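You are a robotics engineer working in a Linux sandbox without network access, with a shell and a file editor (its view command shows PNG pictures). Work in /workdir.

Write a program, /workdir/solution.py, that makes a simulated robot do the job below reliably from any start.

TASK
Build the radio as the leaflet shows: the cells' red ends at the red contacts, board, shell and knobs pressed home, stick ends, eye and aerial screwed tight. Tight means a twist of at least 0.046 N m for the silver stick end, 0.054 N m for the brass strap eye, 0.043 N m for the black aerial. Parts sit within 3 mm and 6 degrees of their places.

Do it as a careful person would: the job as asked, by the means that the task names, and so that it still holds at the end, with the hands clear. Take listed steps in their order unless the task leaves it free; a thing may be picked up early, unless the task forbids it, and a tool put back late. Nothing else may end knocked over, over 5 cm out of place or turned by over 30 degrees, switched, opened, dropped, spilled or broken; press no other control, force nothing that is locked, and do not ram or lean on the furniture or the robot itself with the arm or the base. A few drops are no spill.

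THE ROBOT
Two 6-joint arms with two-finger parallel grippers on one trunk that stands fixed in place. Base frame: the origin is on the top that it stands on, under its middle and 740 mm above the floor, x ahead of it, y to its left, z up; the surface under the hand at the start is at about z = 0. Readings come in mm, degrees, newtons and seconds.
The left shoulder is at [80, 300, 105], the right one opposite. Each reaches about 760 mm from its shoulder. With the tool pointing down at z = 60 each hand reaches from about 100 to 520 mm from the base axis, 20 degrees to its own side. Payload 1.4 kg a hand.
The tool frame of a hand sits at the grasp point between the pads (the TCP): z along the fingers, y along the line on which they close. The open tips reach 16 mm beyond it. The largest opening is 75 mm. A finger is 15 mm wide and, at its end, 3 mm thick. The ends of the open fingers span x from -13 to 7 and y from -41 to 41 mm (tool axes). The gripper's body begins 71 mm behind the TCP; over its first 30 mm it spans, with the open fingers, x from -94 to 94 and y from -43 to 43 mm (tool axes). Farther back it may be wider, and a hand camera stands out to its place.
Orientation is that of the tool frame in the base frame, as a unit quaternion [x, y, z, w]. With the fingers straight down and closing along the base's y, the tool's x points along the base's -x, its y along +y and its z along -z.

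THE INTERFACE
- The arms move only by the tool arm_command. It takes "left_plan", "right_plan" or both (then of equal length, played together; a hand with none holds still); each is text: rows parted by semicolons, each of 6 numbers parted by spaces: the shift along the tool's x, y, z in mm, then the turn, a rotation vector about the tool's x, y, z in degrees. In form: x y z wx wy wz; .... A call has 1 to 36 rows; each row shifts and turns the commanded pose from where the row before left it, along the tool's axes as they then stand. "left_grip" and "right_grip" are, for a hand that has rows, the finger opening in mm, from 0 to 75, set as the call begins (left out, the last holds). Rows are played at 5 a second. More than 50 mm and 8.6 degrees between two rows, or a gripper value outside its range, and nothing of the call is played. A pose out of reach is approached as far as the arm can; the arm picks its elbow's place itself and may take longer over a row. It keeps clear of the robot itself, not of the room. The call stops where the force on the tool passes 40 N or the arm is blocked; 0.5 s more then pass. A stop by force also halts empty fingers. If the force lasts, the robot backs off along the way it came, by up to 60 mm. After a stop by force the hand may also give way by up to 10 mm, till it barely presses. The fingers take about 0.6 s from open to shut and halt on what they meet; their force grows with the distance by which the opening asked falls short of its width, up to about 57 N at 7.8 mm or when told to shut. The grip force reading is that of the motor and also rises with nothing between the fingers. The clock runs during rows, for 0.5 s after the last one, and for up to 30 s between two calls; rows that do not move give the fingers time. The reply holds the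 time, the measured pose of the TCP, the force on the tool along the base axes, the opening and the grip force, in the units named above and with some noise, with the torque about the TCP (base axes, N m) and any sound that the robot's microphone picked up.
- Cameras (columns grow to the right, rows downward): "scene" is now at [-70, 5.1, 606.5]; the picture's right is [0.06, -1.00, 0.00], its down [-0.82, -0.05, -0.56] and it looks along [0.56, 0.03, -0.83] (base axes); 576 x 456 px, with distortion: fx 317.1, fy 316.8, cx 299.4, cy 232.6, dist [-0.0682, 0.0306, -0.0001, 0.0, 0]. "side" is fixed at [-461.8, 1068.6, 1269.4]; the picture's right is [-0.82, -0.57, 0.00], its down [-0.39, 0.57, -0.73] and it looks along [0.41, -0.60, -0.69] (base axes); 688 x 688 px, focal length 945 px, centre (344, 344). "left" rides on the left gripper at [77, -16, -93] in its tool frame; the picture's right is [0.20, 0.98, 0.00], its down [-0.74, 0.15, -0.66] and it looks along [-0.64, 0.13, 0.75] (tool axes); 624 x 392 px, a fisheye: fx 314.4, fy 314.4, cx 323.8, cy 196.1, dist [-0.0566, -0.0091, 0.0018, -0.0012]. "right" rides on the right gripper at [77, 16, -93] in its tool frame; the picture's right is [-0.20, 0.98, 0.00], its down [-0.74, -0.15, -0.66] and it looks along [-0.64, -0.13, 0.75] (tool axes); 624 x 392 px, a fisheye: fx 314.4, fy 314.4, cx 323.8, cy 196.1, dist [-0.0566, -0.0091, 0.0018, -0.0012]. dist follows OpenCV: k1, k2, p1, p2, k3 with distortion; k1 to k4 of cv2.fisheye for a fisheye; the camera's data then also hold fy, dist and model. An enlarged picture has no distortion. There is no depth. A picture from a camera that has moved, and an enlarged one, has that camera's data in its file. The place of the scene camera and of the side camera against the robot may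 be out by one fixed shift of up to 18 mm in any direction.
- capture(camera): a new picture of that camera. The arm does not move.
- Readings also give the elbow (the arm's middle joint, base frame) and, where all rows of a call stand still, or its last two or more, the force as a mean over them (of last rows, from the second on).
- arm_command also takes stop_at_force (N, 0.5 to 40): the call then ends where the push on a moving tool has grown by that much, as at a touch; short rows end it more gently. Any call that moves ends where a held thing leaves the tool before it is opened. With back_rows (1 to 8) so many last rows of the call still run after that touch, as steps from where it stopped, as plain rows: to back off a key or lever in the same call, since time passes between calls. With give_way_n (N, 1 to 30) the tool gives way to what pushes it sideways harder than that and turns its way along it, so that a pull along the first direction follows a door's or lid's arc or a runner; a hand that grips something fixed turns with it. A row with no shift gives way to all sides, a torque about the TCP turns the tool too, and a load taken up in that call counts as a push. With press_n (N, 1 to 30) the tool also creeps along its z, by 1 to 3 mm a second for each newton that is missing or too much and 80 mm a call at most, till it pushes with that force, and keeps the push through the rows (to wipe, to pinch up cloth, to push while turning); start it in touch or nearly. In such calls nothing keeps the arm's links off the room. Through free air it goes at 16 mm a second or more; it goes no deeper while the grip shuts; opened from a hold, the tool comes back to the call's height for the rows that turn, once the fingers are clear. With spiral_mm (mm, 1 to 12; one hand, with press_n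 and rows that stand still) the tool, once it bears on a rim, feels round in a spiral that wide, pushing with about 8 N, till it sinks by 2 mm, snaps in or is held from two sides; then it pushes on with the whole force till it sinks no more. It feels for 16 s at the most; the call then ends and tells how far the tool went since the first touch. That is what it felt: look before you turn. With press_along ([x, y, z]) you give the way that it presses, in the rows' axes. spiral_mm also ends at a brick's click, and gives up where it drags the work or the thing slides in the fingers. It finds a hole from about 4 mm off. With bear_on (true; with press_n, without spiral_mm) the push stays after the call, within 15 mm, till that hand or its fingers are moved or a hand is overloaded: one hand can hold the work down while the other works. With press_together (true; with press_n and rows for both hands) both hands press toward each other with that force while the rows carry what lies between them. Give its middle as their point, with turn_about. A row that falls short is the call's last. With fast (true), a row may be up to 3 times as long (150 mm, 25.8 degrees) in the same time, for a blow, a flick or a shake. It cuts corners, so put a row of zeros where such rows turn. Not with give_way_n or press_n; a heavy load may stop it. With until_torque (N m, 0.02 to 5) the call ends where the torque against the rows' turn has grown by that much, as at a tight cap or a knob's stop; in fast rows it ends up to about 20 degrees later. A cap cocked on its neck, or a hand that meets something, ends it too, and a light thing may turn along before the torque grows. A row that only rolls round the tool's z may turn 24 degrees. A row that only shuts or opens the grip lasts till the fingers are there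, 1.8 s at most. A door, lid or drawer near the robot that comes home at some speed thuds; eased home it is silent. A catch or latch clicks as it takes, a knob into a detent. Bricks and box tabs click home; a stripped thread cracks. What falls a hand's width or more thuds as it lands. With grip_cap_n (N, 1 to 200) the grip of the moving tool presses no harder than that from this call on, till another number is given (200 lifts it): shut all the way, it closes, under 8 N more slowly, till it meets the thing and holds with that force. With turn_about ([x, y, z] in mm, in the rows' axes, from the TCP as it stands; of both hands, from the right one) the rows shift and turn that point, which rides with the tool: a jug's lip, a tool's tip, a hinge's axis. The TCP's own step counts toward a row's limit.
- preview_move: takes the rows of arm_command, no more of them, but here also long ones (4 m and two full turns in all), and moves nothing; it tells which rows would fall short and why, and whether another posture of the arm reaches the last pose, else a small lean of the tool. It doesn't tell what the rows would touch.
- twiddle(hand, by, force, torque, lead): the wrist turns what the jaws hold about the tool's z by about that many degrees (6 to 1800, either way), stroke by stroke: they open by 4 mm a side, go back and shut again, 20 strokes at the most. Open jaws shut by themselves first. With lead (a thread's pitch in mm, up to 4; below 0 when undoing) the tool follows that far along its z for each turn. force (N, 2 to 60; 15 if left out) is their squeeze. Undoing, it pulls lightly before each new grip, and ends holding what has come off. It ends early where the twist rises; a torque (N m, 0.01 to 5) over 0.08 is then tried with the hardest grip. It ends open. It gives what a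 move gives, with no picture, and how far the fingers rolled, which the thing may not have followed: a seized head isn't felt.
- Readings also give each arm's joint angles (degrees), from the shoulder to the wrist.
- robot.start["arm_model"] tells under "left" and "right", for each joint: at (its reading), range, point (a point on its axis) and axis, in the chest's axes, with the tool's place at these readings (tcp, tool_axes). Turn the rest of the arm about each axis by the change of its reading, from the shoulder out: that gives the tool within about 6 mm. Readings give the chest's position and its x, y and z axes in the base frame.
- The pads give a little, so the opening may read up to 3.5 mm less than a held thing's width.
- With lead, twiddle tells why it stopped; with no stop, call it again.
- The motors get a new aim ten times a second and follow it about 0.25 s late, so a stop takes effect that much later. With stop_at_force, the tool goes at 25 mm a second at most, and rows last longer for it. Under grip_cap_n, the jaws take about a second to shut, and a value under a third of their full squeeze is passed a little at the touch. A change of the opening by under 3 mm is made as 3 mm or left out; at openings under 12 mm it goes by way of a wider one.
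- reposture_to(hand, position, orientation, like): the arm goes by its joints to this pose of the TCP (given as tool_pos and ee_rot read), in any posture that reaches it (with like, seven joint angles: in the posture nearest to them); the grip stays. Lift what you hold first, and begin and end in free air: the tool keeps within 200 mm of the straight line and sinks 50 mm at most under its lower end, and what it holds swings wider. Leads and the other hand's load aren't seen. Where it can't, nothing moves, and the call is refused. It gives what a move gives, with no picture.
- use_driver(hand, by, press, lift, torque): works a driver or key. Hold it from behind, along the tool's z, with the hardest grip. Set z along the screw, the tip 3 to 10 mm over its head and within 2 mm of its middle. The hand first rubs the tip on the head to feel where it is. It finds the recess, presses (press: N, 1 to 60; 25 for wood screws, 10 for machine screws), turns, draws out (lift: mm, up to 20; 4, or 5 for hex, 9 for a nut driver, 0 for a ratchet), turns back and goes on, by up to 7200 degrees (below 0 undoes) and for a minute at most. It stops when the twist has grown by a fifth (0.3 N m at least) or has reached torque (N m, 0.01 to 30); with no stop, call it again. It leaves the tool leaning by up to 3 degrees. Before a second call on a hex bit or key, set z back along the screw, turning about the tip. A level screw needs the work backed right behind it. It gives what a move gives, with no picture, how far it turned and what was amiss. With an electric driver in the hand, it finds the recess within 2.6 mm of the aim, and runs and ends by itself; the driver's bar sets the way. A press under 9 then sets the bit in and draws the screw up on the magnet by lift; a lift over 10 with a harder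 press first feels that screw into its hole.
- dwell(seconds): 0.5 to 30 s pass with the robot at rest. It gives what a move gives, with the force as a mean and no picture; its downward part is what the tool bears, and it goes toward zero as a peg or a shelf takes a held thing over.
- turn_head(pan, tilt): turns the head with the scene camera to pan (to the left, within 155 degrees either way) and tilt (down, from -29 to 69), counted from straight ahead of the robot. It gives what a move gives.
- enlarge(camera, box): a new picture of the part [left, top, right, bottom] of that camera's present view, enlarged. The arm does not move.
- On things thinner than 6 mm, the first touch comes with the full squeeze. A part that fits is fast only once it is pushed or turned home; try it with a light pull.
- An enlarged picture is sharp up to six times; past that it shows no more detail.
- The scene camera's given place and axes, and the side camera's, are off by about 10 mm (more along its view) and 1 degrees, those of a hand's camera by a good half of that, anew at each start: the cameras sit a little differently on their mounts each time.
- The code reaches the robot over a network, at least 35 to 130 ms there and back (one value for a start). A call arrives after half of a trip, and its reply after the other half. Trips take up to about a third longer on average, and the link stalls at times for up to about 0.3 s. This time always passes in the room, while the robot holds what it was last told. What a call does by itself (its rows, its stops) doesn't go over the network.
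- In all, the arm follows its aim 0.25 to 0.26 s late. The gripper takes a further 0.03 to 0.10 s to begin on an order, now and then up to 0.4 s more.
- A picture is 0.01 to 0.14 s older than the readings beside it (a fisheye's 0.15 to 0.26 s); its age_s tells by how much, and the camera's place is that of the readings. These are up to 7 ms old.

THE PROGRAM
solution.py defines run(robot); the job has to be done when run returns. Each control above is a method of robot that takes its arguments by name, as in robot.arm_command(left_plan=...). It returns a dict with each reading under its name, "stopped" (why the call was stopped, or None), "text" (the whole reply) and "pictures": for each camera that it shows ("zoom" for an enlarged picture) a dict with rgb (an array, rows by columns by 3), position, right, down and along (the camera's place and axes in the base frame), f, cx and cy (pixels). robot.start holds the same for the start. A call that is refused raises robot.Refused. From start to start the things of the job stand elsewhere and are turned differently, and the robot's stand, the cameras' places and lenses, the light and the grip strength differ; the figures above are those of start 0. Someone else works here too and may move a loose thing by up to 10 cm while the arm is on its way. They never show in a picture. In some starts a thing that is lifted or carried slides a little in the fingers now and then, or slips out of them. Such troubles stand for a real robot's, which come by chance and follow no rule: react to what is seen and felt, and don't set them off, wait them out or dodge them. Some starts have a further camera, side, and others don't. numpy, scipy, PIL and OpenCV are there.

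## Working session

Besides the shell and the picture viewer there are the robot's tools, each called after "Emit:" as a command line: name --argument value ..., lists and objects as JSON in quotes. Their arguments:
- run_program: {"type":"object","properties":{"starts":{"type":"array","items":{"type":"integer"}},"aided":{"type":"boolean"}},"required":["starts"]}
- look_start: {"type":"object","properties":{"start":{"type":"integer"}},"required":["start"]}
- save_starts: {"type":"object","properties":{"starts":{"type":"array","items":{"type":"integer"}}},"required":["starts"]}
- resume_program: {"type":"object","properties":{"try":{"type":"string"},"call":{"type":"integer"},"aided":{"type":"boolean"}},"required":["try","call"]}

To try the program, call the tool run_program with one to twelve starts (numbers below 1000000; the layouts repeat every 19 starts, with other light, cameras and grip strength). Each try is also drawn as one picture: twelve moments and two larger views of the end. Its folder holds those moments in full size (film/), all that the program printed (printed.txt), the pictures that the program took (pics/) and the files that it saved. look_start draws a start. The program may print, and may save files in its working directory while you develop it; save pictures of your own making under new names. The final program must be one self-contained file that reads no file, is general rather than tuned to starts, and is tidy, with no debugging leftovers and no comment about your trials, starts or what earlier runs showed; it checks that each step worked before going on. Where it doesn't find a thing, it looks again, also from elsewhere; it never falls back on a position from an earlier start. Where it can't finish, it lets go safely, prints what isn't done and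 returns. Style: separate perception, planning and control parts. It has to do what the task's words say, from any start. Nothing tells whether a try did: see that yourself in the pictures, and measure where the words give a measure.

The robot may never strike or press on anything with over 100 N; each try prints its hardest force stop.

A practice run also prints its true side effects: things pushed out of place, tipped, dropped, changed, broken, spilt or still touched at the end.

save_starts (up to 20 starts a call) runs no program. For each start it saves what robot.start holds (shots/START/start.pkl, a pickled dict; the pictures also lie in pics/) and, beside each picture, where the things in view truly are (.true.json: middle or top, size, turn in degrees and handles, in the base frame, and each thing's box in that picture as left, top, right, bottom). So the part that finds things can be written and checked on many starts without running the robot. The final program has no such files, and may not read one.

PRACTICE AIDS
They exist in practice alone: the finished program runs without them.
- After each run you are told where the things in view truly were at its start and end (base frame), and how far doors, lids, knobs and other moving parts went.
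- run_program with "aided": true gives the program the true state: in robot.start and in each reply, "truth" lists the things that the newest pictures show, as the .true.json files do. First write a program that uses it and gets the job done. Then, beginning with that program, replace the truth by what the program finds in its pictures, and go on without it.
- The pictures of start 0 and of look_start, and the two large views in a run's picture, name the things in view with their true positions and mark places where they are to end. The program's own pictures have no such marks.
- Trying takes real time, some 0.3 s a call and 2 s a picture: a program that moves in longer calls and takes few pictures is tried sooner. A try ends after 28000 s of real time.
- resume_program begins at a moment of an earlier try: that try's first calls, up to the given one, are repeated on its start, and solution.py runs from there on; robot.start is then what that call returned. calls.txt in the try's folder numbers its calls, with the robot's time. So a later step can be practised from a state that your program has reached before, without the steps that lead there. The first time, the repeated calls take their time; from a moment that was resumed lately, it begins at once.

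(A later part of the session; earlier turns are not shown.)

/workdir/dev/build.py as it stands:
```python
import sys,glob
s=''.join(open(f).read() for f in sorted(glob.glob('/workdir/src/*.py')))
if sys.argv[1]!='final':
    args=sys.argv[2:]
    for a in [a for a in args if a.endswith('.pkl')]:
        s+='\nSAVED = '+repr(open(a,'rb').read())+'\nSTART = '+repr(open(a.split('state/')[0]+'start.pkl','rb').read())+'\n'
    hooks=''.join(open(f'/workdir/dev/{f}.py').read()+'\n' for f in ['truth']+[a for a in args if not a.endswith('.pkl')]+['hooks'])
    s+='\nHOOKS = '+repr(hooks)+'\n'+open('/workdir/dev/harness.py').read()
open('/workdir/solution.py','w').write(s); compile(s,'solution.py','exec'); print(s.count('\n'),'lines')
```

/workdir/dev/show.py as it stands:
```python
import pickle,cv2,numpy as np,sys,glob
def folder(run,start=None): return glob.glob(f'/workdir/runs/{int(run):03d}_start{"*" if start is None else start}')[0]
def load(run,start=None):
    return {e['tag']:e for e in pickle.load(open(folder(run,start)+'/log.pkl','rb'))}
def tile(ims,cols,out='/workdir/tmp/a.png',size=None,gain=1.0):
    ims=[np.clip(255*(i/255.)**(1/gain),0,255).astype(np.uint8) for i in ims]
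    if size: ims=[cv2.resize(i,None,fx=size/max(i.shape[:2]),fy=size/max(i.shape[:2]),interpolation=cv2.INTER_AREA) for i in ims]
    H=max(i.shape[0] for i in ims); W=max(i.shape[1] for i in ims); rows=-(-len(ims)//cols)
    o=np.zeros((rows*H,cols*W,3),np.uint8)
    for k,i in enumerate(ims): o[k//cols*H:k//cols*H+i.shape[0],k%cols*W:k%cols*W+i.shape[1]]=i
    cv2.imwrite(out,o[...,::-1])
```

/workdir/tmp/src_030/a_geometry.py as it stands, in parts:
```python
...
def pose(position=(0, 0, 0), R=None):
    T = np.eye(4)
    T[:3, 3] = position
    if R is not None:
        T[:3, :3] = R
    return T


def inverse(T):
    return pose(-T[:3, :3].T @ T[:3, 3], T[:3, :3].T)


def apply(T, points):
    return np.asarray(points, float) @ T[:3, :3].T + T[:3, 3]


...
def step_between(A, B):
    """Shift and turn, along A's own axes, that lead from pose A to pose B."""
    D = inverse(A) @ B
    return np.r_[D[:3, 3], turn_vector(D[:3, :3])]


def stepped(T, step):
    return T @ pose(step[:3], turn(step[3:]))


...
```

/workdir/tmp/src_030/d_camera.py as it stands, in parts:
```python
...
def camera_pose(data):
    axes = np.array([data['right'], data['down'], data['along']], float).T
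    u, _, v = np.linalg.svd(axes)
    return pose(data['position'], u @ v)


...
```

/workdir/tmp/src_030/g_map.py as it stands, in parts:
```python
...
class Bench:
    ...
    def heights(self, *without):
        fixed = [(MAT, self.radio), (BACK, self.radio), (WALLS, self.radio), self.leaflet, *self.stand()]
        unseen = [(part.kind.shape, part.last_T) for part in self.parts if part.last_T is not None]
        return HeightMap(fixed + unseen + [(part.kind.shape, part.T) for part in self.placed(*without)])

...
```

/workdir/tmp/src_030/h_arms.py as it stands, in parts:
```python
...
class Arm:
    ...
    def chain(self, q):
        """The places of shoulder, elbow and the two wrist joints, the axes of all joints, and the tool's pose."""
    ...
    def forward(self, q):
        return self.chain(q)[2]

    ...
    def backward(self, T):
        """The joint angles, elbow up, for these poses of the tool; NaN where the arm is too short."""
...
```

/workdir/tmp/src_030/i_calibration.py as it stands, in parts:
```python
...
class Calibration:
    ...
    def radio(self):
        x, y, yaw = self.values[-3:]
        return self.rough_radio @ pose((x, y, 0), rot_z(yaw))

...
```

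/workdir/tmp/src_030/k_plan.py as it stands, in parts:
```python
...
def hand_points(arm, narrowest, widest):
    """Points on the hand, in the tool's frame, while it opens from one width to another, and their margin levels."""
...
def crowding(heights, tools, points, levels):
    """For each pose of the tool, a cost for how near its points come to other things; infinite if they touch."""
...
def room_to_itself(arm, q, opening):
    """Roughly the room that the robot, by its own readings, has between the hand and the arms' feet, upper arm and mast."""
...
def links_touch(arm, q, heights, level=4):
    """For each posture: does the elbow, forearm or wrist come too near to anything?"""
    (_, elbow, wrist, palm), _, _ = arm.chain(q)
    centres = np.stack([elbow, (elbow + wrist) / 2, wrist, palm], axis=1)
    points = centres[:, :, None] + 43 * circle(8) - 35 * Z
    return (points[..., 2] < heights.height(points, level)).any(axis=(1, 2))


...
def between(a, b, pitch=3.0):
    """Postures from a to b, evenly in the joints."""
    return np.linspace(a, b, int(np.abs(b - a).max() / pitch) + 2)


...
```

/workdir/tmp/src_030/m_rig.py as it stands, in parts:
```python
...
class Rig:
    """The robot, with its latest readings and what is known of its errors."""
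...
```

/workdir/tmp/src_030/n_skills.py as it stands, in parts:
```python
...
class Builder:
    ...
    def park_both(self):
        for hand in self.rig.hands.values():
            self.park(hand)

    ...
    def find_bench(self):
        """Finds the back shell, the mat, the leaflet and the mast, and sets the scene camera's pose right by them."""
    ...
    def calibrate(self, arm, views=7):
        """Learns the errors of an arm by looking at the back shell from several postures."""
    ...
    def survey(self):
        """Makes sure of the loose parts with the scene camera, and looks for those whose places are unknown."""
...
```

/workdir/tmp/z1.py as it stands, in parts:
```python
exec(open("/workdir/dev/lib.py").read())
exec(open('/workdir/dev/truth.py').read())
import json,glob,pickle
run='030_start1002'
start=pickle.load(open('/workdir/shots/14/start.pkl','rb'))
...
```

```bash
cd /workdir; export PYTHONPATH=$PYTHONPATH:/workdir/dev OMP_NUM_THREADS=1 OPENBLAS_NUM_THREADS=1
cat > dev/replay.py <<'E'
"""A stand-in robot that hands out the pictures of an earlier try."""
import json,glob,pickle
from PIL import Image
class Replay:
    class Refused(Exception): pass
    def __init__(s,run,start):
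        s.start=pickle.load(open(f'/workdir/shots/{start}/start.pkl','rb')); s.r={k:v for k,v in s.start.items() if k!='pictures'}
        s.calls=[l.split()[3] for l in open(f'/workdir/runs/{run}/calls.txt')]; s.n=0
        fs=sorted(glob.glob(f'/workdir/runs/{run}/pics/*_zoom.png'),key=lambda f:int(f.split('/')[-1].split('_')[0]))
        s.files=dict(zip([k for k,c in enumerate(s.calls) if c=='enlarge'],fs)); s.mounts=None
    def pic(s,k):
        j=json.load(open(s.files[k][:-3]+'json')); j['rgb']=np.array(Image.open(s.files[k]).convert('RGB')); return j
    def step(s,name):
        if s.n>=len(s.calls): raise KeyboardInterrupt('end')
        if s.calls[s.n]!=name: raise KeyboardInterrupt(f'diverged at {s.n+1}: {name}')
        s.n+=1
    def arm_command(s,**k):
        s.step('arm_command')
        for side in ('left','right'):
            if side+'_plan' not in k: continue
            T=pose(s.r[side+'_tool_pos'],Rotation.from_quat(s.r[side+'_ee_rot']).as_matrix())
            for r in k[side+'_plan'].split(';'): T=stepped(T,np.array(r.split(),float))
            if s.n in s.files and s.pic(s.n)['position'][2]<560:
                U=camera_pose(s.pic(s.n))@inverse(s.mounts[side]); print('  call',s.n,side,'miss',np.round(step_between(T,U),1)); T=U
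            s.r[side+'_tool_pos']=T[:3,3]; s.r[side+'_ee_rot']=Rotation.from_matrix(T[:3,:3]).as_quat()
            if side+'_grip' in k: s.r[side+'_width']=k[side+'_grip']
        return {**s.r,'stopped':None,'text':'','pictures':{}}
    def enlarge(s,camera,box):
        s.step('enlarge'); return dict(text='',stopped=None,pictures={'zoom':s.pic(s.n-1)})
E
cat > tmp/z2.py <<'E'
exec(open("/workdir/dev/lib.py").read()); exec(open('/workdir/dev/replay.py').read())
R=Replay('030_start1002',1002); b=Builder(R); R.mounts={a.side:m for a,m in b.rig.calibration.stated_mounts.items()}
_fr=find_radio
def find_radio(*a):
    f=_fr(*a); print('   radio',np.round(f.T[:3,3]),round(f.support,2)); return f
import traceback
try:
    b.park_both(); b.find_bench(); print(b.bench.mast[:3,3], b.bench.leaflet[1][:3,3])
    for arm in b.rig.hands: b.calibrate(arm); print('calibrated',arm.side,R.n,b.bench.radio[:3,3],arm.offsets,arm.base)
    b.survey()
except BaseException as e: print(R.n,repr(e)); print(''.join(traceback.format_exc().splitlines(True)[-12:]))
pickle.dump(dict(bench=b.bench,q=[h.joints for h in b.rig.hands.values()]),open('tmp/z2.pkl','wb'))
E
python tmp/z2.py 2>&1 | tail -60 | cut -c1-200
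```

```text
   radio [333. 158.  19.] 0.65
   radio [332. 157.  22.] 0.74
[16.25 17.27  0.02] [571.73 172.48  -3.1 ]
  call 24 left miss [-3.1  0.6 -0.8  0.  -0.5 -0.6]
  call 27 left miss [-0.9  0.1 -0.2 -0.  -0.1 -0. ]
  call 29 left miss [-0.2 -0.8 -1.2 -0.5 -0.2  0.8]
   radio [315. 149.   3.] 0.73
  call 31 left miss [-0.1 -2.  -0.9  0.6 -0.4 -0.8]
   radio [305. 133.   8.] 0.79
  call 33 left miss [ 1.1  1.2 -0.2 -0.7  0.3  0.2]
   radio [310. 141.   6.] 0.73
  call 35 left miss [ 1.2 -0.6 -3.7  0.3  0.5  0.2]
   radio [309. 139.   9.] 0.78
  call 37 left miss [-0.9  0.4  0.6  0.2 -0.4 -0. ]
   radio [308. 139.   8.] 0.77
  call 39 left miss [ 1.6 -2.9  0.6  0.2  0.2  0.2]
   radio [308. 141.   6.] 0.74
  call 41 left miss [-0.7  0.5 -1.   0.3 -0.3 -0.5]
   radio [309. 140.   8.] 0.83
calibrated left 42 [308.41 139.43   8.  ] [-0.15  0.23  0.09  1.79 -2.1  -4.42] [ 64.52 300.71  -1.54]
  call 46 right miss [-0.9  0.1  1.1 -0.1 -0.3  0.3]
  call 49 right miss [-0.6 -0.1 -0.4  0.  -0.1  0. ]
  call 51 right miss [2.2 1.1 0.8 0.2 0.5 0.1]
   radio [304. 101.  -1.] 0.32
  call 53 right miss [-0.9  3.1 -0.8 -0.4 -0.1 -0.7]
   radio [311. 101.  -6.] 0.6
  call 55 right miss [-0.8  2.8  0.3 -0.6 -0.1  0.4]
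   radio [324. 140.  11.] 0.68
  call 58 right miss [ 0.5  1.8 -0.9 -0.6 -0.6 -0.8]
   radio [324. 140.   7.] 0.62
  call 60 right miss [-1.8  2.8 -5.3 -0.5  1.3  0.3]
   radio [325. 140.  10.] 0.67
  call 62 right miss [-0.8  2.   0.3  0.8 -0.9  0.1]
   radio [319. 140.   6.] 0.65
  call 64 right miss [-0.8  1.2 -0.1  0.1 -0.2 -0.4]
   radio [320. 138.   7.] 0.62
  call 66 right miss [-0.9  2.   0.4  0.4 -0.2  0.3]
   radio [323. 139.   8.] 0.69
calibrated right 67 [322.23 139.18   8.  ] [ 0.22  0.79 -0.76 -5.38  0.32 -1.78] [  44.51 -298.26    0.04]
67 Setback('there is no clear way')
    ~~~~~~~~^^
  File "/workdir/src/n_skills.py", line 175, in survey
    self.park_both()
    ~~~~~~~~~~~~~~^^
  File "/workdir/src/n_skills.py", line 70, in park_both
    self.park(hand)
    ~~~~~~~~~^^^^^^
  File "/workdir/src/n_skills.py", line 64, in park
    stretches = self.route(hand, hand.arm.forward(ready), hand.width)
  File "/workdir/src/n_skills.py", line 86, in route
    raise Setback('there is no clear way')
Setback: there is no clear way
```

```bash
cd /workdir; export PYTHONPATH=$PYTHONPATH:/workdir/dev OMP_NUM_THREADS=1 OPENBLAS_NUM_THREADS=1
cat src/i_calibration.py; cat >> tmp/z2.py <<'E'
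arm=[a for a in b.rig.hands if a.side=='right'][0]; hand=b.rig.hands[arm]; h=b.bench.heights()
q=hand.joints; print('q',q,'T',hand.T[:3,3],'back',arm.backward(hand.T),'room',room_to_itself(arm,q[None],75),[links_touch(arm,q[None],h,k)[0] for k in range(5)])
print([np.round(p) for p in arm.chain(q)[0]], b.bench.mast[:3,3],b.bench.leaflet[1][:3,3])
ready=np.array([0,-5,95,62,90,0.]); print('ready',arm.forward(ready)[:3,3],[links_touch(arm,ready[None],h,k)[0] for k in range(5)],crowding(h,arm.forward(ready[None]),*hand_points(arm,75,75)))
qs=between(q,ready,4); print(links_touch(arm,qs,h).astype(int),np.round(room_to_itself(arm,qs,75)),crowding(h,arm.forward(qs),*hand_points(arm,75,75)))
for a in b.rig.hands: print(a.side,a.offsets,a.softness,a.mount_step,a.base)
E
python tmp/z2.py 2>&1 | tail -12 | cut -c1-400
```

```text
# ======================================================================
# Arms: correcting the readings by sight
# ======================================================================

def carried(T):
    """The matrix that turns a small step of a frame into the step of pose T, which rides on that frame."""
    back = T[:3, :3].T
    return np.block([[back, np.radians(back @ np.cross(np.eye(3), T[:3, 3]).T)], [np.zeros((3, 3)), back]])


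class Calibration:
    """The errors of both arms and the place of the radio, estimated together from the hands' cameras."""

    USUAL_ERRORS = [(0, 0.2, 0, 0, 0, 0), (0, 0.04, 0.06, 0.34, 1.05, 0.2), (0, 0, 0, 0, 0, 0), (0, 0, -0.8, 0, -0.8, 0)]
    ERROR_SPREADS = [(0.7, 0.5, 0.7, 1.6, 1.8, 1.8), (0.01, 0.03, 0.06, 0.1, 0.25, 0.3), (6, 6, 6, 0.7, 0.7, 0.7),
                     (11, 5, 1.2, 0.3, 0.35, 0.01)]
    USUAL = np.r_[np.ravel(2 * USUAL_ERRORS), 0, 0, 0]
    SPREADS = np.r_[np.ravel(2 * ERROR_SPREADS), 25, 25, 2]
    UNEXPLAINED = np.diag(np.repeat((0.3, 0.07), 3) ** 2)

    def __init__(self, stated_mounts):
        """stated_mounts gives for each arm the pose of its camera in the tool's frame, as the robot tells it."""
        self.stated_mounts, self.arms = stated_mounts, list(stated_mounts)
        self.rough_radio = np.eye(4)
        self.covariance = np.diag(self.SPREADS ** 2)
        self.views = []
        self._adopt(self.USUAL)

    def _places(self, arm):
        return 24 * self.arms.index(arm) + np.arange(24).reshape(4, 6)

    def _adopt(self, values):
        self.values = values
        for arm in self.arms:
            arm.set_errors(values[self._places(arm)])

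    def mount(self, arm):
        return stepped(self.stated_mounts[arm], arm.mount_step)

    @property
    def radio(self):
        x, y, yaw = self.values[-3:]
        return self.rough_radio @ pose((x, y, 0), rot_z(yaw))

    def _expected(self, arm, read):
        """The camera's pose against the radio at these joint readings, or against the tool if there are none."""
        if read is None:
            return self.mount(arm)
        return inverse(self.radio) @ arm.forward(read + arm.sag(read)) @ self.mount(arm)

    def slopes(self, arm, read):
        """How the expected pose of the camera steps with each of the estimated values."""
        values, centre = self.values, self._expected(arm, read)
        slopes = np.zeros(centre.shape[:-2] + (6, len(values)))
        for k in [*self._places(arm).ravel(), -3, -2, -1]:
            self._adopt(values + 0.01 * np.eye(len(values))[k])
            D = np.linalg.solve(centre, self._expected(arm, read))
            slopes[..., k] = np.concatenate([D[..., :3, 3], np.degrees(D[..., [2, 0, 1], [1, 2, 0]])], axis=-1) / 0.01
        self._adopt(values)
        return slopes

    def add_view(self, arm, read, camera, fit):
        """Takes in a fit of the radio, or of the fingers if read is None, made with the camera at this pose."""
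        seen = inverse(fit.T) @ camera
        covariance = np.linalg.inv(fit.information + 1e-3 * np.eye(6))
        if read is None:
            covariance += np.diag([0.6, 0.2, 0.8, 0.2, 0.2, 0.3]) ** 2
        covariance = carried(seen) @ covariance @ carried(seen).T + self.UNEXPLAINED * (read is not None)
        self.views.append((arm, read, seen, np.linalg.inv(covariance)))
        slopes = [self.slopes(*view[:2]) for view in self.views]
        for _ in range(3):
            information, gradient = np.diag(self.SPREADS ** -2), (self.USUAL - self.values) / self.SPREADS ** 2
            for (arm, read, seen, weight), slope in zip(self.views, slopes):
                miss = step_between(self._expected(arm, read), seen)
                weight = weight / max(1, miss @ weight @ miss / 30) ** 0.5
                information += slope.T @ weight @ slope
                gradient += slope.T @ weight @ miss
            self.covariance = np.linalg.inv(information)
            self._adopt(self.values + self.covariance @ gradient)

    def doubt(self, slopes):
        """How much a view with these slopes would tell."""
        spread = slopes @ self.covariance @ slopes.swapaxes(-1, -2) + self.UNEXPLAINED
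        return np.linalg.slogdet(spread)[1] - np.linalg.slogdet(self.UNEXPLAINED)[1]
  File "/workdir/src/n_skills.py", line 64, in park
    stretches = self.route(hand, hand.arm.forward(ready), hand.width)
  File "/workdir/src/n_skills.py", line 86, in route
    raise Setback('there is no clear way')
Setback: there is no clear way

q [ 86.12  33.99  67.7   76.1  125.34 -96.16] T [202.76 144.34 155.07] back [ 86.12  33.99  67.7   76.1  125.34 -96.16] room [85.65] [np.True_, np.True_, np.True_, np.True_, np.True_]
[array([  44., -279.,  105.]), array([  50., -130.,  323.]), array([ 66., 122., 334.]), array([ 67., 132., 261.])] [ 6.87 -1.1   0.02] [562.2  154.63  -3.1 ]
ready [ 381.88 -300.47  209.35] [np.False_, np.False_, np.False_, np.False_, np.False_] [0.]
[1 1 0 0 0 0 0 0 0 0 0 0 0 0 0 0 0 0 0 0 0 0 0 0 0 0] [ 86. 105. 122. 138. 153. 156. 156. 156. 156. 156. 156. 156. 156. 156. 156. 156. 156. 155. 151. 148. 145. 143. 141. 140. 140. 140.] [0. 0. 0. 0. 0. 0. 0. 0. 0. 0. 0. 0. 0. 0. 0. 0. 0. 0. 0. 0. 0. 0. 0. 0. 0. 0.]
left [-0.5   0.23  0.09  1.79 -2.1  -4.42] [-0.    0.02  0.07  0.48  1.19  0.26] [ 4.69  1.91 -1.13 -0.1   0.19 -0.16] [ 77.33 298.98  -1.53]
right [ 0.22  0.79 -0.76 -5.38  0.32 -1.78] [-0.    0.03  0.06  0.27  1.6   0.26] [ 1.06 -2.9  -0.49 -0.56 -0.12  0.54] [  44.51 -298.26    0.04]
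```

```bash
cd /workdir; grep -n "grip" runs/029_start154/trace.txt | sed -n '40,46p' | cut -c1-260; cat dev/hooks.py 2>/dev/null | grep -n "def \|grip" | head -30; ls dev
```

```text
470:[ 323  512.8]   . l arm_com 1 {'grip_cap_n': 45.0, 'left_grip': 0.0} [162.17 -33.57  34.3 ] F [-0.2, -0.3, -0.1] w 19.2 44.1  
491:[ 331  529.1]   . l arm_com 1 {'grip_cap_n': 45.0, 'left_grip': 0.0} [317.88 210.38  51.33] F [0.7, 0.8, 1.5] w 19.2 44.0  
499:[ 338  540.3]    . l arm_com 1 {'left_grip': 25.0} [390.1  401.77  33.04] F [1.5, -0.2, 0.2] w 25.2 0.0  
509:[ 351  560.1]   . l arm_com 19 {'left_grip': 44.0} [392.21 400.65  82.9 ] F [-2.2, -0.6, 0.2] w 44.0 0.0  
513:[ 353  561.8]   . l arm_com 4 {'left_grip': 30.0} [389.9  401.1   65.91] F [2.0, 0.6, 0.2] w 29.6 0.1  
517:[ 357  567.5]   . l arm_com 1 {'grip_cap_n': 45.0, 'left_grip': 0.0} [389.85 401.87  35.35] F [0.0, 0.0, 1.5] w 19.2 44.2  
550:[ 373  585.4]   . l arm_com 1 {'left_grip': 25.0} [318.03 209.89  39.02] F [0.6, 0.1, 0.2] w 25.2 0.1  
4:def _(r,pic,guess,*a): note('radio fit',round(r.support,2),step_between(guess,r.T)); shot(pic,[(BACK,r.T)],f'radio {r.support:.2f}',pic.hiders); keep('radio',pic,fit=(r.T,r.support,r.information))
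6:def _(r,pic): note('mast',r.T[:3,3],round(r.support,2)); shot(pic,[(MAST_RIM,r.T)],f'mast {r.support:.2f}'); keep('mast',pic,fit=(r.T,r.support))
8:def _(r,pics,ws):
11:def _(r,b,arm,*a):
16:def _p(s,*a):
20:def _l(b,hand,part,*a):
31:def _(r,pic,K,T,tol):
34:def _(r,b,pic,point,*a):
37:def _sp(s,*a):
41:def _(r,b,view,part):
45:def _(r,b,seat):
48:def _(r,kind,c,ray):
51:def _(r,b,*a):
57:def build_in(b,kind,seat):
63:def get_ready(b):
69:def _(r,part,*a):
72:def store(b):
78:def restore(b):
87:def _(r,*a,**k): note('twist',round(r[0]),r[1])
aid.py
build.py
cam.py
e1.py
e2.py
e3.py
e4.py
e5.py
ed.py
exp_base.py
fake.py
harness.py
hooks.py
kin.py
lib.py
lk.py
pics.py
pk.py
pm.py
replay.py
show.py
tr.sh
truth.py
views.py
x1.py
x2.py
x3.py
x4.py
x5.py
x6.py
```

```bash
cd /workdir; cat > tmp/z3.py <<'E'
import re,glob,collections,numpy as np
n=collections.Counter(); W=collections.defaultdict(list)
for f in sorted(glob.glob('runs/02[3-9]_*/trace.txt')):
    L=open(f).read().splitlines(); prev=None
    for i,l in enumerate(L):
        m=re.match(r"\[ *(\d+) +([\d.]+)\] +\. (\w) arm_com (\d+) (\{.*?\}) .* w ([\d.]+) ([\d.-]+)",l)
        if not m: continue
        o=eval(m[5]); w,g=float(m[6]),float(m[7]); key=[k for k in o if k.endswith('_grip')]
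        if key and m[4]=='1':
            want=o[key[0]]
            if 'grip_cap_n' in o:
                n['shut']+=1
                if o['grip_cap_n']==60: W[round(prev)].append(w)
                if g<25 and w>1: n['shut early']+=1; print(f[5:18],l[:150],'prev',prev)
            else:
                n['open']+=1
                if abs(w-want)>2.5: n['open early']+=1; print(f[5:18],l[:150],'prev',prev)
        prev=w
print(n)
for k,v in sorted(W.items()): print(k,len(v),np.percentile(v,[0,1,50,99,100]))
E
python tmp/z3.py | tail -40 | cut -c1-200
```

```text
Counter({'open': 3181, 'shut': 2972})
21 87 [10.2 10.2 10.6 10.9 10.9]
22 854 [ 0.  10.3 10.7 10.9 11. ]
23 7 [10.6   10.696 12.2   12.576 12.6  ]
24 269 [11.9   11.968 12.5   12.9   13.   ]
25 9 [12.2   12.2   12.8   15.084 15.1  ]
26 268 [14.3   14.4   14.7   15.133 15.2  ]
27 1 [15. 15. 15. 15. 15.]
```

```bash
cd /workdir; cp solution.py tmp/final_030.py; cat > solution.py <<'E'
def run(robot):
    def show(tag, r):
        print(tag, r['right_tool_pos'], r['right_ee_rot'], r['right_width'], r['right_gripper_force'], r['right_force'], r['right_torque'], r['right_joint angles'], r['stopped'])
    show('start', robot.start)
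    Z = '0 0 0 0 0 0'
    for _ in range(2):
        show('shut', robot.arm_command(right_plan=Z, right_grip=0.0, grip_cap_n=60.0))
        show('wait', robot.arm_command(right_plan=Z + ';' + Z))
        robot.enlarge(camera='right', box=[230, 100, 430, 330])
        robot.enlarge(camera='scene', box=[220, 80, 380, 240])
        show('open', robot.arm_command(right_plan=Z, right_grip=24.0))
    robot.enlarge(camera='right', box=[230, 100, 430, 330])
E
```

```text
(no output)
```

Emit:
resume_program --try "030_start1011" --call 1152

```text
start 1011: the program ran to its end; ended at 1904 s after 11 calls; force stops 0; side effects: t aerial is still touched; picture: runs/032_start1011/film.png
truly, at the start (base frame, mm): yellow cell middle [154.0, -24.0, 9.0], turned -108.0 degrees; yellow cell middle [300.0, -110.0, 17.0], turned -90.0 degrees; black display middle [484.0, -222.0, 22.0], turned -62.0 degrees; purple radio module middle [307.0, -375.0, 30.0], turned -103.0 degrees; red gimbal middle [483.0, 0.0, 32.0], turned 103.0 degrees; orange switch middle [444.0, -377.0, 32.0], turned -159.0 degrees; blue gimbal middle [223.0, -358.0, 32.0], turned 156.0 degrees; orange switch middle [474.0, -311.0, 32.0], turned -30.0 degrees; green main board middle [310.0, -210.0, 15.0], turned -90.0 degrees; white front shell middle [322.0, 383.0, 21.0], turned 45.0 degrees; silver stick end middle [397.0, -245.0, 14.0], turned -160.0 degrees; black knob middle [250.0, 175.0, 16.0], turned -90.0 degrees; silver stick end middle [413.0, -323.0, 14.0], turned -104.0 degrees; black knob middle [302.0, 193.0, 16.0], turned 83.0 degrees; brass strap eye middle [436.0, 219.0, 16.0], turned -29.0 degrees; black aerial middle [455.0, -110.0, 48.0], turned -90.0 degrees
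truly, at the end (base frame, mm): yellow cell middle [255.0, 83.0, 22.0], turned -90.0 degrees; yellow cell middle [256.0, -1.0, 22.0], turned -90.0 degrees; black display middle [283.0, 41.0, 26.0], turned -90.0 degrees; purple radio module middle [371.0, 40.0, 34.0], turned 90.0 degrees; red gimbal middle [320.0, 95.0, 36.0], turned -179.0 degrees; orange switch middle [371.0, 114.0, 36.0], turned -91.0 degrees; blue gimbal middle [320.0, -13.0, 36.0], turned -179.0 degrees; orange switch middle [372.0, -32.0, 36.0], turned 89.0 degrees; green main board middle [330.0, 41.0, 24.0], turned -90.0 degrees; white front shell middle [316.0, 41.0, 33.0], turned -90.0 degrees; silver stick end middle [320.0, -13.0, 60.0], turned -20.0 degrees; black knob middle [371.0, -3.0, 54.0], turned -91.0 degrees; silver stick end middle [320.0, 95.0, 60.0], turned 140.0 degrees; black knob middle [371.0, 85.0, 54.0], turned -6.0 degrees; brass strap eye middle [305.0, 41.0, 58.0], turned 174.0 degrees; black aerial middle [371.0, 39.0, 88.0], turned -43.0 degrees
start [346.0, -258.0, 442.6] [0.607, 0.51, 0.465, 0.394] 19.4 0.0 [0.9, -0.3, -0.2] [0.04, 0.01, -0.04] [-0.4, -34.6, 0.0, 94.5, 45.0, 89.8, 99.7] None
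shut [346.0, -258.0, 442.6] [0.607, 0.51, 0.465, 0.394] 0.0 36.8 [1.1, 0.3, 0.7] [0.03, -0.03, 0.05] [-0.4, -34.6, 0.0, 94.5, 45.0, 89.8, 99.7] None
wait [346.0, -258.0, 442.5] [0.607, 0.51, 0.465, 0.394] 0.0 37.0 [-1.1, 0.4, 0.6] [0.0, 0.0, -0.02] [-0.4, -34.6, 0.0, 94.5, 45.0, 89.8, 99.7] None
open [346.0, -258.0, 442.5] [0.607, 0.51, 0.465, 0.394] 24.1 0.0 [-0.1, -1.0, -0.5] [-0.01, 0.01, 0.01] [-0.4, -34.6, 0.0, 94.5, 45.0, 89.8, 99.7] None
shut [346.0, -258.0, 442.5] [0.607, 0.51, 0.465, 0.394] 0.0 39.3 [0.2, -0.7, 1.1] [0.0, -0.02, 0.02] [-0.4, -34.6, 0.0, 94.5, 45.0, 89.8, 99.7] None
wait [346.0, -258.0, 442.5] [0.607, 0.51, 0.465, 0.394] 0.0 39.0 [0.1, -0.1, 0.4] [-0.01, 0.01, 0.0] [-0.4, -34.6, 0.0, 94.5, 45.0, 89.8, 99.7] None
open [346.0, -258.0, 442.5] [0.607, 0.51, 0.465, 0.394] 24.1 0.0 [-0.1, -0.1, 0.0] [-0.01, 0.0, 0.0] [-0.4, -34.6, 0.0, 94.5, 45.0, 89.8, 99.7] None
```

```bash
cd /workdir; sed -i "s/right_/left_/g; s/camera='right'/camera='left'/g" solution.py
```

```text
(no output)
```

Emit:
resume_program --try "030_start1011" --call 1152

```text
start 1011: the program ran to its end; ended at 1904 s after 11 calls; force stops 0; side effects: t aerial is still touched; picture: runs/033_start1011/film.png
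truly, at the start (base frame, mm): yellow cell middle [154.0, -24.0, 9.0], turned -108.0 degrees; yellow cell middle [300.0, -110.0, 17.0], turned -90.0 degrees; black display middle [484.0, -222.0, 22.0], turned -62.0 degrees; purple radio module middle [307.0, -375.0, 30.0], turned -103.0 degrees; red gimbal middle [483.0, 0.0, 32.0], turned 103.0 degrees; orange switch middle [444.0, -377.0, 32.0], turned -159.0 degrees; blue gimbal middle [223.0, -358.0, 32.0], turned 156.0 degrees; orange switch middle [474.0, -311.0, 32.0], turned -30.0 degrees; green main board middle [310.0, -210.0, 15.0], turned -90.0 degrees; white front shell middle [322.0, 383.0, 21.0], turned 45.0 degrees; silver stick end middle [397.0, -245.0, 14.0], turned -160.0 degrees; black knob middle [250.0, 175.0, 16.0], turned -90.0 degrees; silver stick end middle [413.0, -323.0, 14.0], turned -104.0 degrees; black knob middle [302.0, 193.0, 16.0], turned 83.0 degrees; brass strap eye middle [436.0, 219.0, 16.0], turned -29.0 degrees; black aerial middle [455.0, -110.0, 48.0], turned -90.0 degrees
truly, at the end (base frame, mm): black display middle [283.0, 41.0, 26.0], turned -90.0 degrees; purple radio module middle [370.0, 40.0, 35.0], turned 90.0 degrees; red gimbal middle [320.0, 95.0, 36.0], turned -179.0 degrees; orange switch middle [371.0, 114.0, 36.0], turned -91.0 degrees; blue gimbal middle [320.0, -13.0, 36.0], turned -179.0 degrees; orange switch middle [371.0, -32.0, 36.0], turned 89.0 degrees; white front shell middle [316.0, 41.0, 33.0], turned -90.0 degrees; silver stick end middle [320.0, -13.0, 60.0], turned -20.0 degrees; black knob middle [371.0, -3.0, 54.0], turned -91.0 degrees; silver stick end middle [320.0, 95.0, 60.0], turned 140.0 degrees; black knob middle [371.0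, 85.0, 54.0], turned -6.0 degrees; brass strap eye middle [305.0, 41.0, 58.0], turned 174.0 degrees; black aerial middle [366.0, 38.0, 89.0], turned -42.0 degrees; green kit board middle [355.0, 40.0, 7.0], turned -90.0 degrees; grey back shell middle [316.0, 41.0, 32.0], turned -90.0 degrees; radio leaflet middle [646.0, -52.0, 133.0], turned -93.0 degrees
start [381.5, 50.4, 70.4] [-0.644, 0.764, 0.002, -0.023] 24.1 0.1 [1.7, -1.0, 0.9] [0.06, 0.0, -0.06] [31.0, 27.6, 0.0, 83.0, 70.5, 87.5, 111.2] None
shut [381.7, 50.4, 70.3] [-0.644, 0.764, 0.002, -0.023] 0.0 39.5 [2.3, -0.6, 1.0] [-0.01, 0.02, -0.04] [31.0, 27.5, 0.0, 83.1, 70.4, 87.5, 111.3] None
wait [381.7, 50.4, 70.4] [-0.644, 0.764, 0.002, -0.023] 0.0 40.2 [1.6, 0.0, 0.3] [0.0, 0.02, -0.02] [31.0, 27.5, 0.0, 83.1, 70.4, 87.5, 111.3] None
open [385.1, 50.0, 70.0] [-0.647, 0.762, -0.004, -0.018] 24.1 0.0 [3.3, -0.6, -0.5] [-0.01, -0.03, -0.03] [31.0, 27.5, 0.0, 83.1, 69.6, 88.0, 111.6] None
shut [385.0, 49.8, 70.1] [-0.647, 0.762, -0.004, -0.019] 0.0 39.6 [2.6, -0.8, -0.3] [0.01, -0.03, -0.02] [30.9, 27.5, 0.0, 83.1, 69.6, 87.7, 111.6] None
wait [384.9, 49.9, 70.1] [-0.647, 0.762, -0.004, -0.019] 0.0 39.3 [2.4, -0.9, 0.2] [-0.02, -0.04, 0.01] [30.9, 27.5, 0.0, 83.1, 69.6, 87.7, 111.6] None
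open [385.6, 49.5, 70.0] [-0.648, 0.762, -0.004, -0.016] 24.1 0.1 [2.5, -1.2, 0.7] [0.02, -0.03, -0.02] [31.1, 27.5, 0.0, 83.2, 69.4, 88.1, 111.8] None
```

```bash
cd /workdir; export PYTHONPATH=$PYTHONPATH:/workdir/dev; python - <<'E'
import glob,cv2
from show import tile
fs=sorted(glob.glob('runs/033_start1011/pics/*_zoom.png'))[-5:]+sorted(glob.glob('runs/032_start1011/pics/*_zoom.png'))[-4:-3]
print(fs); tile([cv2.imread(f)[...,::-1] for f in fs],3,size=520)
E
```

```text
['runs/033_start1011/pics/1222_zoom.png', 'runs/033_start1011/pics/1223_zoom.png', 'runs/033_start1011/pics/1227_zoom.png', 'runs/033_start1011/pics/1228_zoom.png', 'runs/033_start1011/pics/1230_zoom.png', 'runs/032_start1011/pics/1222_zoom.png']
```

View /workdir/tmp/a.png

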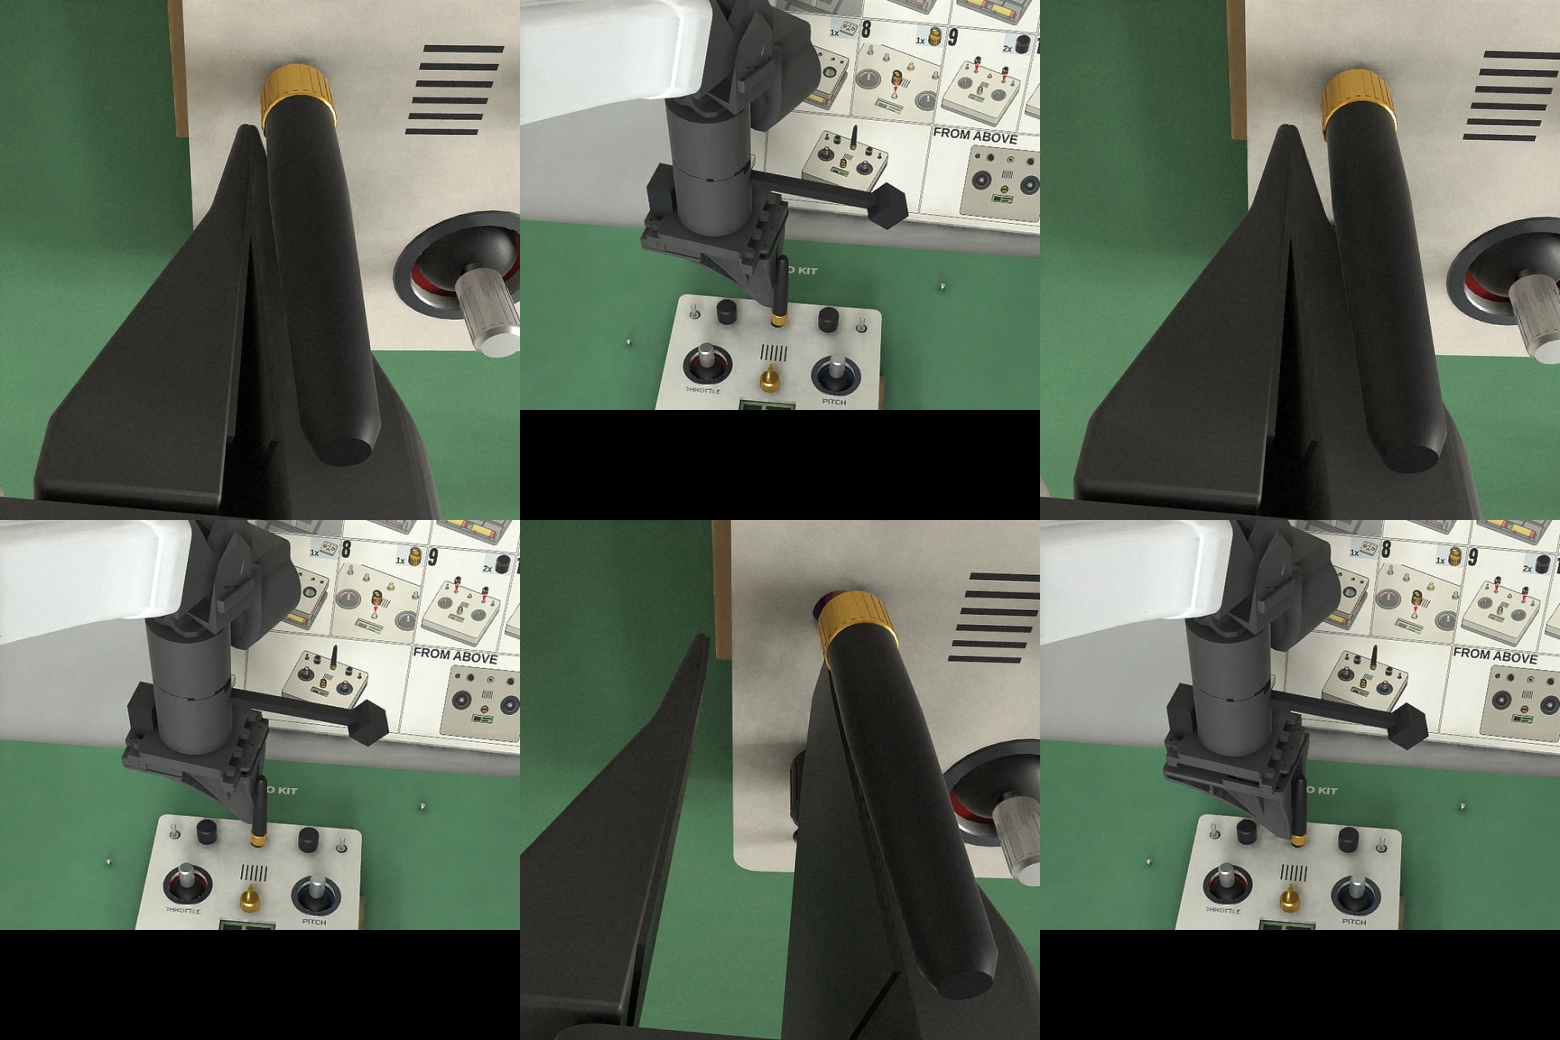

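```bash
cd /workdir; export PYTHONPATH=$PYTHONPATH:/workdir/dev OMP_NUM_THREADS=1 OPENBLAS_NUM_THREADS=1
cat > tmp/z4.py <<'E'
exec(open("/workdir/dev/lib.py").read())
import json,pickle
start=pickle.load(open('/workdir/shots/1002/start.pkl','rb'))
class R: pass
r=R(); r.start=start; rig=Rig(r); arm=[a for a in rig.hands if a.side=='left'][0]
j0=json.load(open('runs/033_start1011/pics/1222_zoom.json'))
T0=pose([381.7,50.4,70.4],Rotation.from_quat([-0.644,0.764,0.002,-0.023]).as_matrix())
mount=inverse(T0)@camera_pose(j0); print(mount[:3,3])
for n in (1170,1173,1179,1189,1191,1195,1198,1202,1205,1231,1235):
    j=json.load(open(f'runs/030_start1011/pics/{n}_zoom.json')); T=camera_pose(j)@inverse(mount)
    print(n,T[:3,3],apply(T,(0,0,16)),arm.backward(T))
print(T0[:3,3],apply(T0,(0,0,16)),arm.backward(T0))
E
python tmp/z4.py; grep -n "twist\|shut\|grip_cap_n': 60" runs/029_start154/trace.txt | tail -14 | cut -c1-170; grep -n "THREAD_TURN\b" src/c_parts.py
```

```text
[ 77.56 -15.79 -93.39]
1170 [365.39  42.    77.03] [364.58  41.94  61.05] [ 44.4   37.03  66.73  78.54  87.25 -60.04]
1173 [369.68  42.73  76.83] [368.97  42.59  60.85] [ 43.93  37.31  66.29  78.28  87.32 -60.07]
1179 [367.6   40.62  76.46] [367.07  40.99  60.47] [ 45.02  38.19  65.25  79.19  89.05 -59.  ]
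1189 [369.1   40.63  81.64] [368.94  40.44  65.64] [33.24 32.2  73.77 74.59 88.7  78.65]
1191 [368.09  40.47  78.67] [367.88  40.36  62.67] [33.37 32.31 74.28 74.29 88.79 79.09]
1195 [367.59  40.98  76.36] [367.23  41.    60.37] [33.4  32.92 73.86 74.8  88.92 78.98]
1198 [367.85  41.11  79.77] [367.48  41.14  63.77] [33.37 32.95 73.03 75.62 88.92 78.95]
1202 [372.34  43.17  78.6 ] [372.11  43.11  62.6 ] [32.79 32.91 73.34 74.8  88.97 79.07]
1205 [371.21  42.71  70.73] [370.93  42.63  54.74] [32.85 32.93 75.14 73.11 88.76 79.28]
1231 [370.18  42.36  67.13] [369.6   41.87  51.15] [32.14 30.44 80.14 70.75 86.98 92.53]
1235 [368.13  40.54  67.45] [367.53  40.04  51.47] [32.49 30.34 80.23 70.77 86.91 92.53]
[381.7  50.4  70.4] [381.1   49.97  54.42] [ 30.79  28.38  82.4   70.79  87.17 111.02]
1529:[ 962 1633.2]   twist 5 True
1647:[1029 1716.6]   twist 120 False
1652:[1033 1727.8]    . l arm_com 1 {'grip_cap_n': 60.0, 'left_grip': 0.0} [316.56 136.24  66.81] F [2.8, 0.1, 0.7] w 12.6 56.4  
1654:[1034 1734.4]   twist 239 False
1657:[1037 1743.0]    . l arm_com 1 {'grip_cap_n': 60.0, 'left_grip': 0.0} [317.24 136.2   68.29] F [0.0, -0.1, -0.1] w 12.6 56.1  
1659:[1038 1749.7]   twist 239 False
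1662:[1041 1758.5]    . l arm_com 1 {'grip_cap_n': 60.0, 'left_grip': 0.0} [316.84 136.81  68.81] F [-0.1, 0.8, -0.2] w 12.0 55.9  
1664:[1042 1765.1]   twist 239 False
1667:[1045 1774.1]    . l arm_com 1 {'grip_cap_n': 60.0, 'left_grip': 0.0} [316.9  136.52  68.77] F [0.4, -0.3, 0.7] w 12.6 55.7  
1669:[1046 1780.7]   twist 239 False
1672:[1049 1789.6]    . l arm_com 1 {'grip_cap_n': 60.0, 'left_grip': 0.0} [317.53 136.12  67.45] F [-0.5, 0.3, 0.6] w 12.6 55.8  
1674:[1050 1794.0]   twist 126 True
1677:[1053 1800.1]    . l arm_com 1 {'grip_cap_n': 60.0, 'left_grip': 0.0} [317.54 136.11  68.1 ] F [1.0, 0.6, 1.0] w 12.6 55.6  
1679:[1054 1801.1]   twist 4 True
14:THREAD_LENGTH, THREAD_TURN = 2.6, 1080.0
```

```bash
cd /workdir; sed -n '1636,1653p' runs/029_start154/trace.txt | cut -c1-230; sed -n 28,92p dev/hooks.py | cut -c1-260; grep -n "restore\|RESUME\|resume" dev/harness.py dev/build.py | head
```

```text
[1026 1709.5]   held aerial 0.74 moved [ 0.07 -0.   -0.18] [-0.06  0.09  0.  ] vs truth [-2.2  0.7  0.3]
[1026 1709.5]   radio seen off by [0.12 0.89 0.43] [ 0.18 -0.06 -0.18] 
[1026 1709.5]   MISS aerial [ 1.01 -1.4  10.63] [0.47 0.51 0.  ]
[1026 1709.5]  enter
[1027 1712.3]    . l arm_com 11 {'stop_at_force': 6} [317.08 136.75  68.07] F [-2.1, 0.5, -0.4] w 12.0 42.3 stopped in row 9 (left hand): the force on the tool changed by as much as was asked; the commanded pose now lies on the ro
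[1028 1712.3]  held aerial 0.69 moved [ 0.11 -0.03  0.69] [-0.12  0.2   0.  ] vs truth [-2.5  1.6 -0.2]
[1028 1712.3]  radio seen off by [0.16 1.09 0.66] [ 0.21 -0.11 -0.12] 
[1028 1712.3]  MISS aerial [ 0.56 -0.89  1.6 ] [0.57 0.52 0.  ]
[1028 1712.3] fasten 0
[1028 1712.3]  start_thread
[1029 1716.6]    . l arm_com 15 {'until_torque': 0.11, 'press_n': 4} [316.86 136.    67.57] F [1.5, -2.3, 3.7] M [-0.06, 0.0, 0.04] roll -110.6 w 12.0 41.7  
[1029 1716.6]   twist 120 False
[1030 1718.4]    . l arm_com 6 {'press_n': 1.5} [316.55 135.7   67.66] F [1.1, -1.6, 3.5] w 12.0 42.4  
[1031 1719.7]   . l arm_com 1 {'left_grip': 19.0} [316.68 135.51  67.38] F [-0.1, 0.0, 0.9] w 19.2 0.0  
[1031 1719.7]  tighten aerial
[1032 1726.8]    . l arm_com 32 {'left_grip': 24.0} [317.06 136.54  67.12] F [2.0, -0.4, 0.8] w 24.0 0.1  
[1033 1727.8]    . l arm_com 1 {'grip_cap_n': 60.0, 'left_grip': 0.0} [316.56 136.24  66.81] F [2.8, 0.1, 0.7] w 12.6 56.4  
[1034 1734.4]    . l arm_com 30 {'until_torque': 0.11} [317.04 135.78  66.99] F [2.0, -2.4, -0.6] M [0.02, 0.02, 0.04] roll -111.3 w 12.6 55.7  
            note('saw',K.name,round(s,2),apply(part.T,K.middle).round(1),'up',part.T[2,:3],'vs truth',off_truth(K,part.T)); shot(pic,[(K.shape,part.T)],f'look {s:.2f}',pic.hiders)
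Builder.look_at=_l
@after(G,'fit_held')
def _(r,pic,K,T,tol):
    tool,hiders=pic.tool,pic.hiders; note('held',K.name,round(r.score,2),'moved',tool[:3,:3].T@(apply(r.T,K.middle)-apply(T,K.middle)),step_between(T,r.T)[3:],'vs truth',off_truth(K,r.T)); shot(pic,[(K.shape,r.T)],f'held {r.score:.2f}',hiders); keep('held',pic
@after(Builder,'sight_radio')
def _(r,b,pic,point,*a):
    note('radio seen off by',apply(r@inverse(b.bench.radio),point)-point,step_between(b.bench.radio,r)[3:],'' if r is not b.bench.radio else 'NOFIT'); STATE['radio']=r
_spic=Rig.scene_picture
def _sp(s,*a):
    STATE['pic']=_spic(s,*a); return STATE['pic']
Rig.scene_picture=_sp
@after(Builder,'sight_seated')
def _(r,b,view,part):
    note('seated',part.kind.name,r[0],round(r[1],2),'seat vs truth',off_truth(part.kind,part.T)); pic=STATE['pic']; T=STATE['radio']@inverse(b.bench.radio)@part.T
    shot(pic,[(part.kind.shape,T)],f'check {r[1]:.2f}',pic.hiders); keep('check',pic,kind=part.kind.name,T1=T)
@after(Builder,'sight_load')
def _(r,b,seat):
    a,h=r; k=b.load.part.kind; note('MISS',k.name,(a-h)[:3,3],turn_vector(a[:3,:3]@h[:3,:3].T))
@after(G,'next_aim')
def _(r,kind,c,ray):
    if c: note('next aim',r,'ray',unit(ray))
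@after(Bench,'search')
def _(r,b,*a):
    note('faint',[p.kind.name for p in r]); note('found',[(p.kind.name,apply(p.T,p.kind.middle).round().tolist()) for p in b.placed() if not p.sure and p.seat is None],'LOST',[p.kind.name for p in b.lost()])
    for p in b.placed():
        if p.seat is None and STATE.get('surveys'): shot(STATE['builder'].rig.scene_picture(apply(p.T,p.kind.middle),p.kind.radius+30),[(p.kind.shape,p.T)],p.kind.name) if not p.sure and p.T is not STATE['known'].get(p) else 0
    STATE['surveys']=1; STATE['known']={p:p.T for p in b.parts}
_bi=build_in
def build_in(b,kind,seat):
    note('STEP',kind.name,seat); store(b)
    try: return _bi(b,kind,seat)
    except Setback as e: note('FAILED',kind.name,e); print(STATE['n'],kind.name,seat,e); raise
    except Exception as e: note('FAILED BUG',traceback.format_exc()); print(STATE['n'],'BUG',traceback.format_exc()[-300:]); raise
_ready=get_ready
def get_ready(b):
    if G.get('SAVED'): return restore(b)
    a=[t['centre'] for t in STATE['truth'] or [] if 'aerial' in t['name']]
    _ready(b)
    if a: STATE['to_true']=pose([a[0][0]-140,a[0][1]+150,8.],rot_z(-90))@inverse(b.bench.radio); note('mast in true frame',apply(STATE['to_true'],b.bench.mast[:3,3]))
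@after(G,'plan_leg')
def _(r,part,*a):
    note('leg',r and f'{r.arm.side} slant {slant(r.grasp)} last {r.last} cost {r.cost:.1f} take {r.take[:3,3].round()} put {r.put[:3,3].round()} q {r.arm.backward(r.take).round()}')

def store(b):
    os.makedirs('state',exist_ok=True); c=b.rig.calibration
    d=dict(mounts=list(c.stated_mounts.values()),rough=c.rough_radio,values=c.values,cov=c.covariance,views=[(c.arms.index(v[0]),)+v[1:] for v in c.views],radio=b.bench.radio,
           parts=[(p.T,p.seat,p.sure,p.fast,p.turned) for p in b.bench.parts],parked=[h.parked for h in b.rig.hands.values()],to_true=STATE.get('to_true'),n=STATE['n'],readings={k:v for k,v in b.rig.readings.items() if k not in('pictures','truth')},
           mast=b.bench.mast,leaflet=b.bench.leaflet[1],lenses=[h.lens.__dict__ for h in b.rig.hands.values()]+[b.rig.scene_lens.__dict__],cam=b.rig.scene_camera)
    pickle.dump(d,open(f'state/{STATE["n"]:04d}.pkl','wb'))
def restore(b):
    d=pickle.loads(SAVED); c=b.rig.calibration; c.stated_mounts=dict(zip(c.arms,d['mounts'])); c.rough_radio=d['rough']; c._adopt(d['values']); c.covariance=d['cov']; c.views=[(c.arms[v[0]],)+v[1:] for v in d['views']]
    b.bench=Bench(c.arms,d['radio']); b.rig.readings=d['readings']; STATE['n']=d['n']; b.rig.scene_camera=d['cam']
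    if d['to_true'] is not None: STATE['to_true']=d['to_true']
    for p,v in zip(b.bench.parts,d['parts']): p.T,p.seat,p.sure,p.fast,p.turned=v
    b.bench.leaflet=(LEAFLET_STAND,d['leaflet']); b.bench.mast=d.get('mast',np.eye(4))
    for h,v in zip(b.rig.hands.values(),d['parked']): h.parked=v

@after(Hand,'twist')
def _(r,*a,**k): note('twist',round(r[0]),r[1])
```

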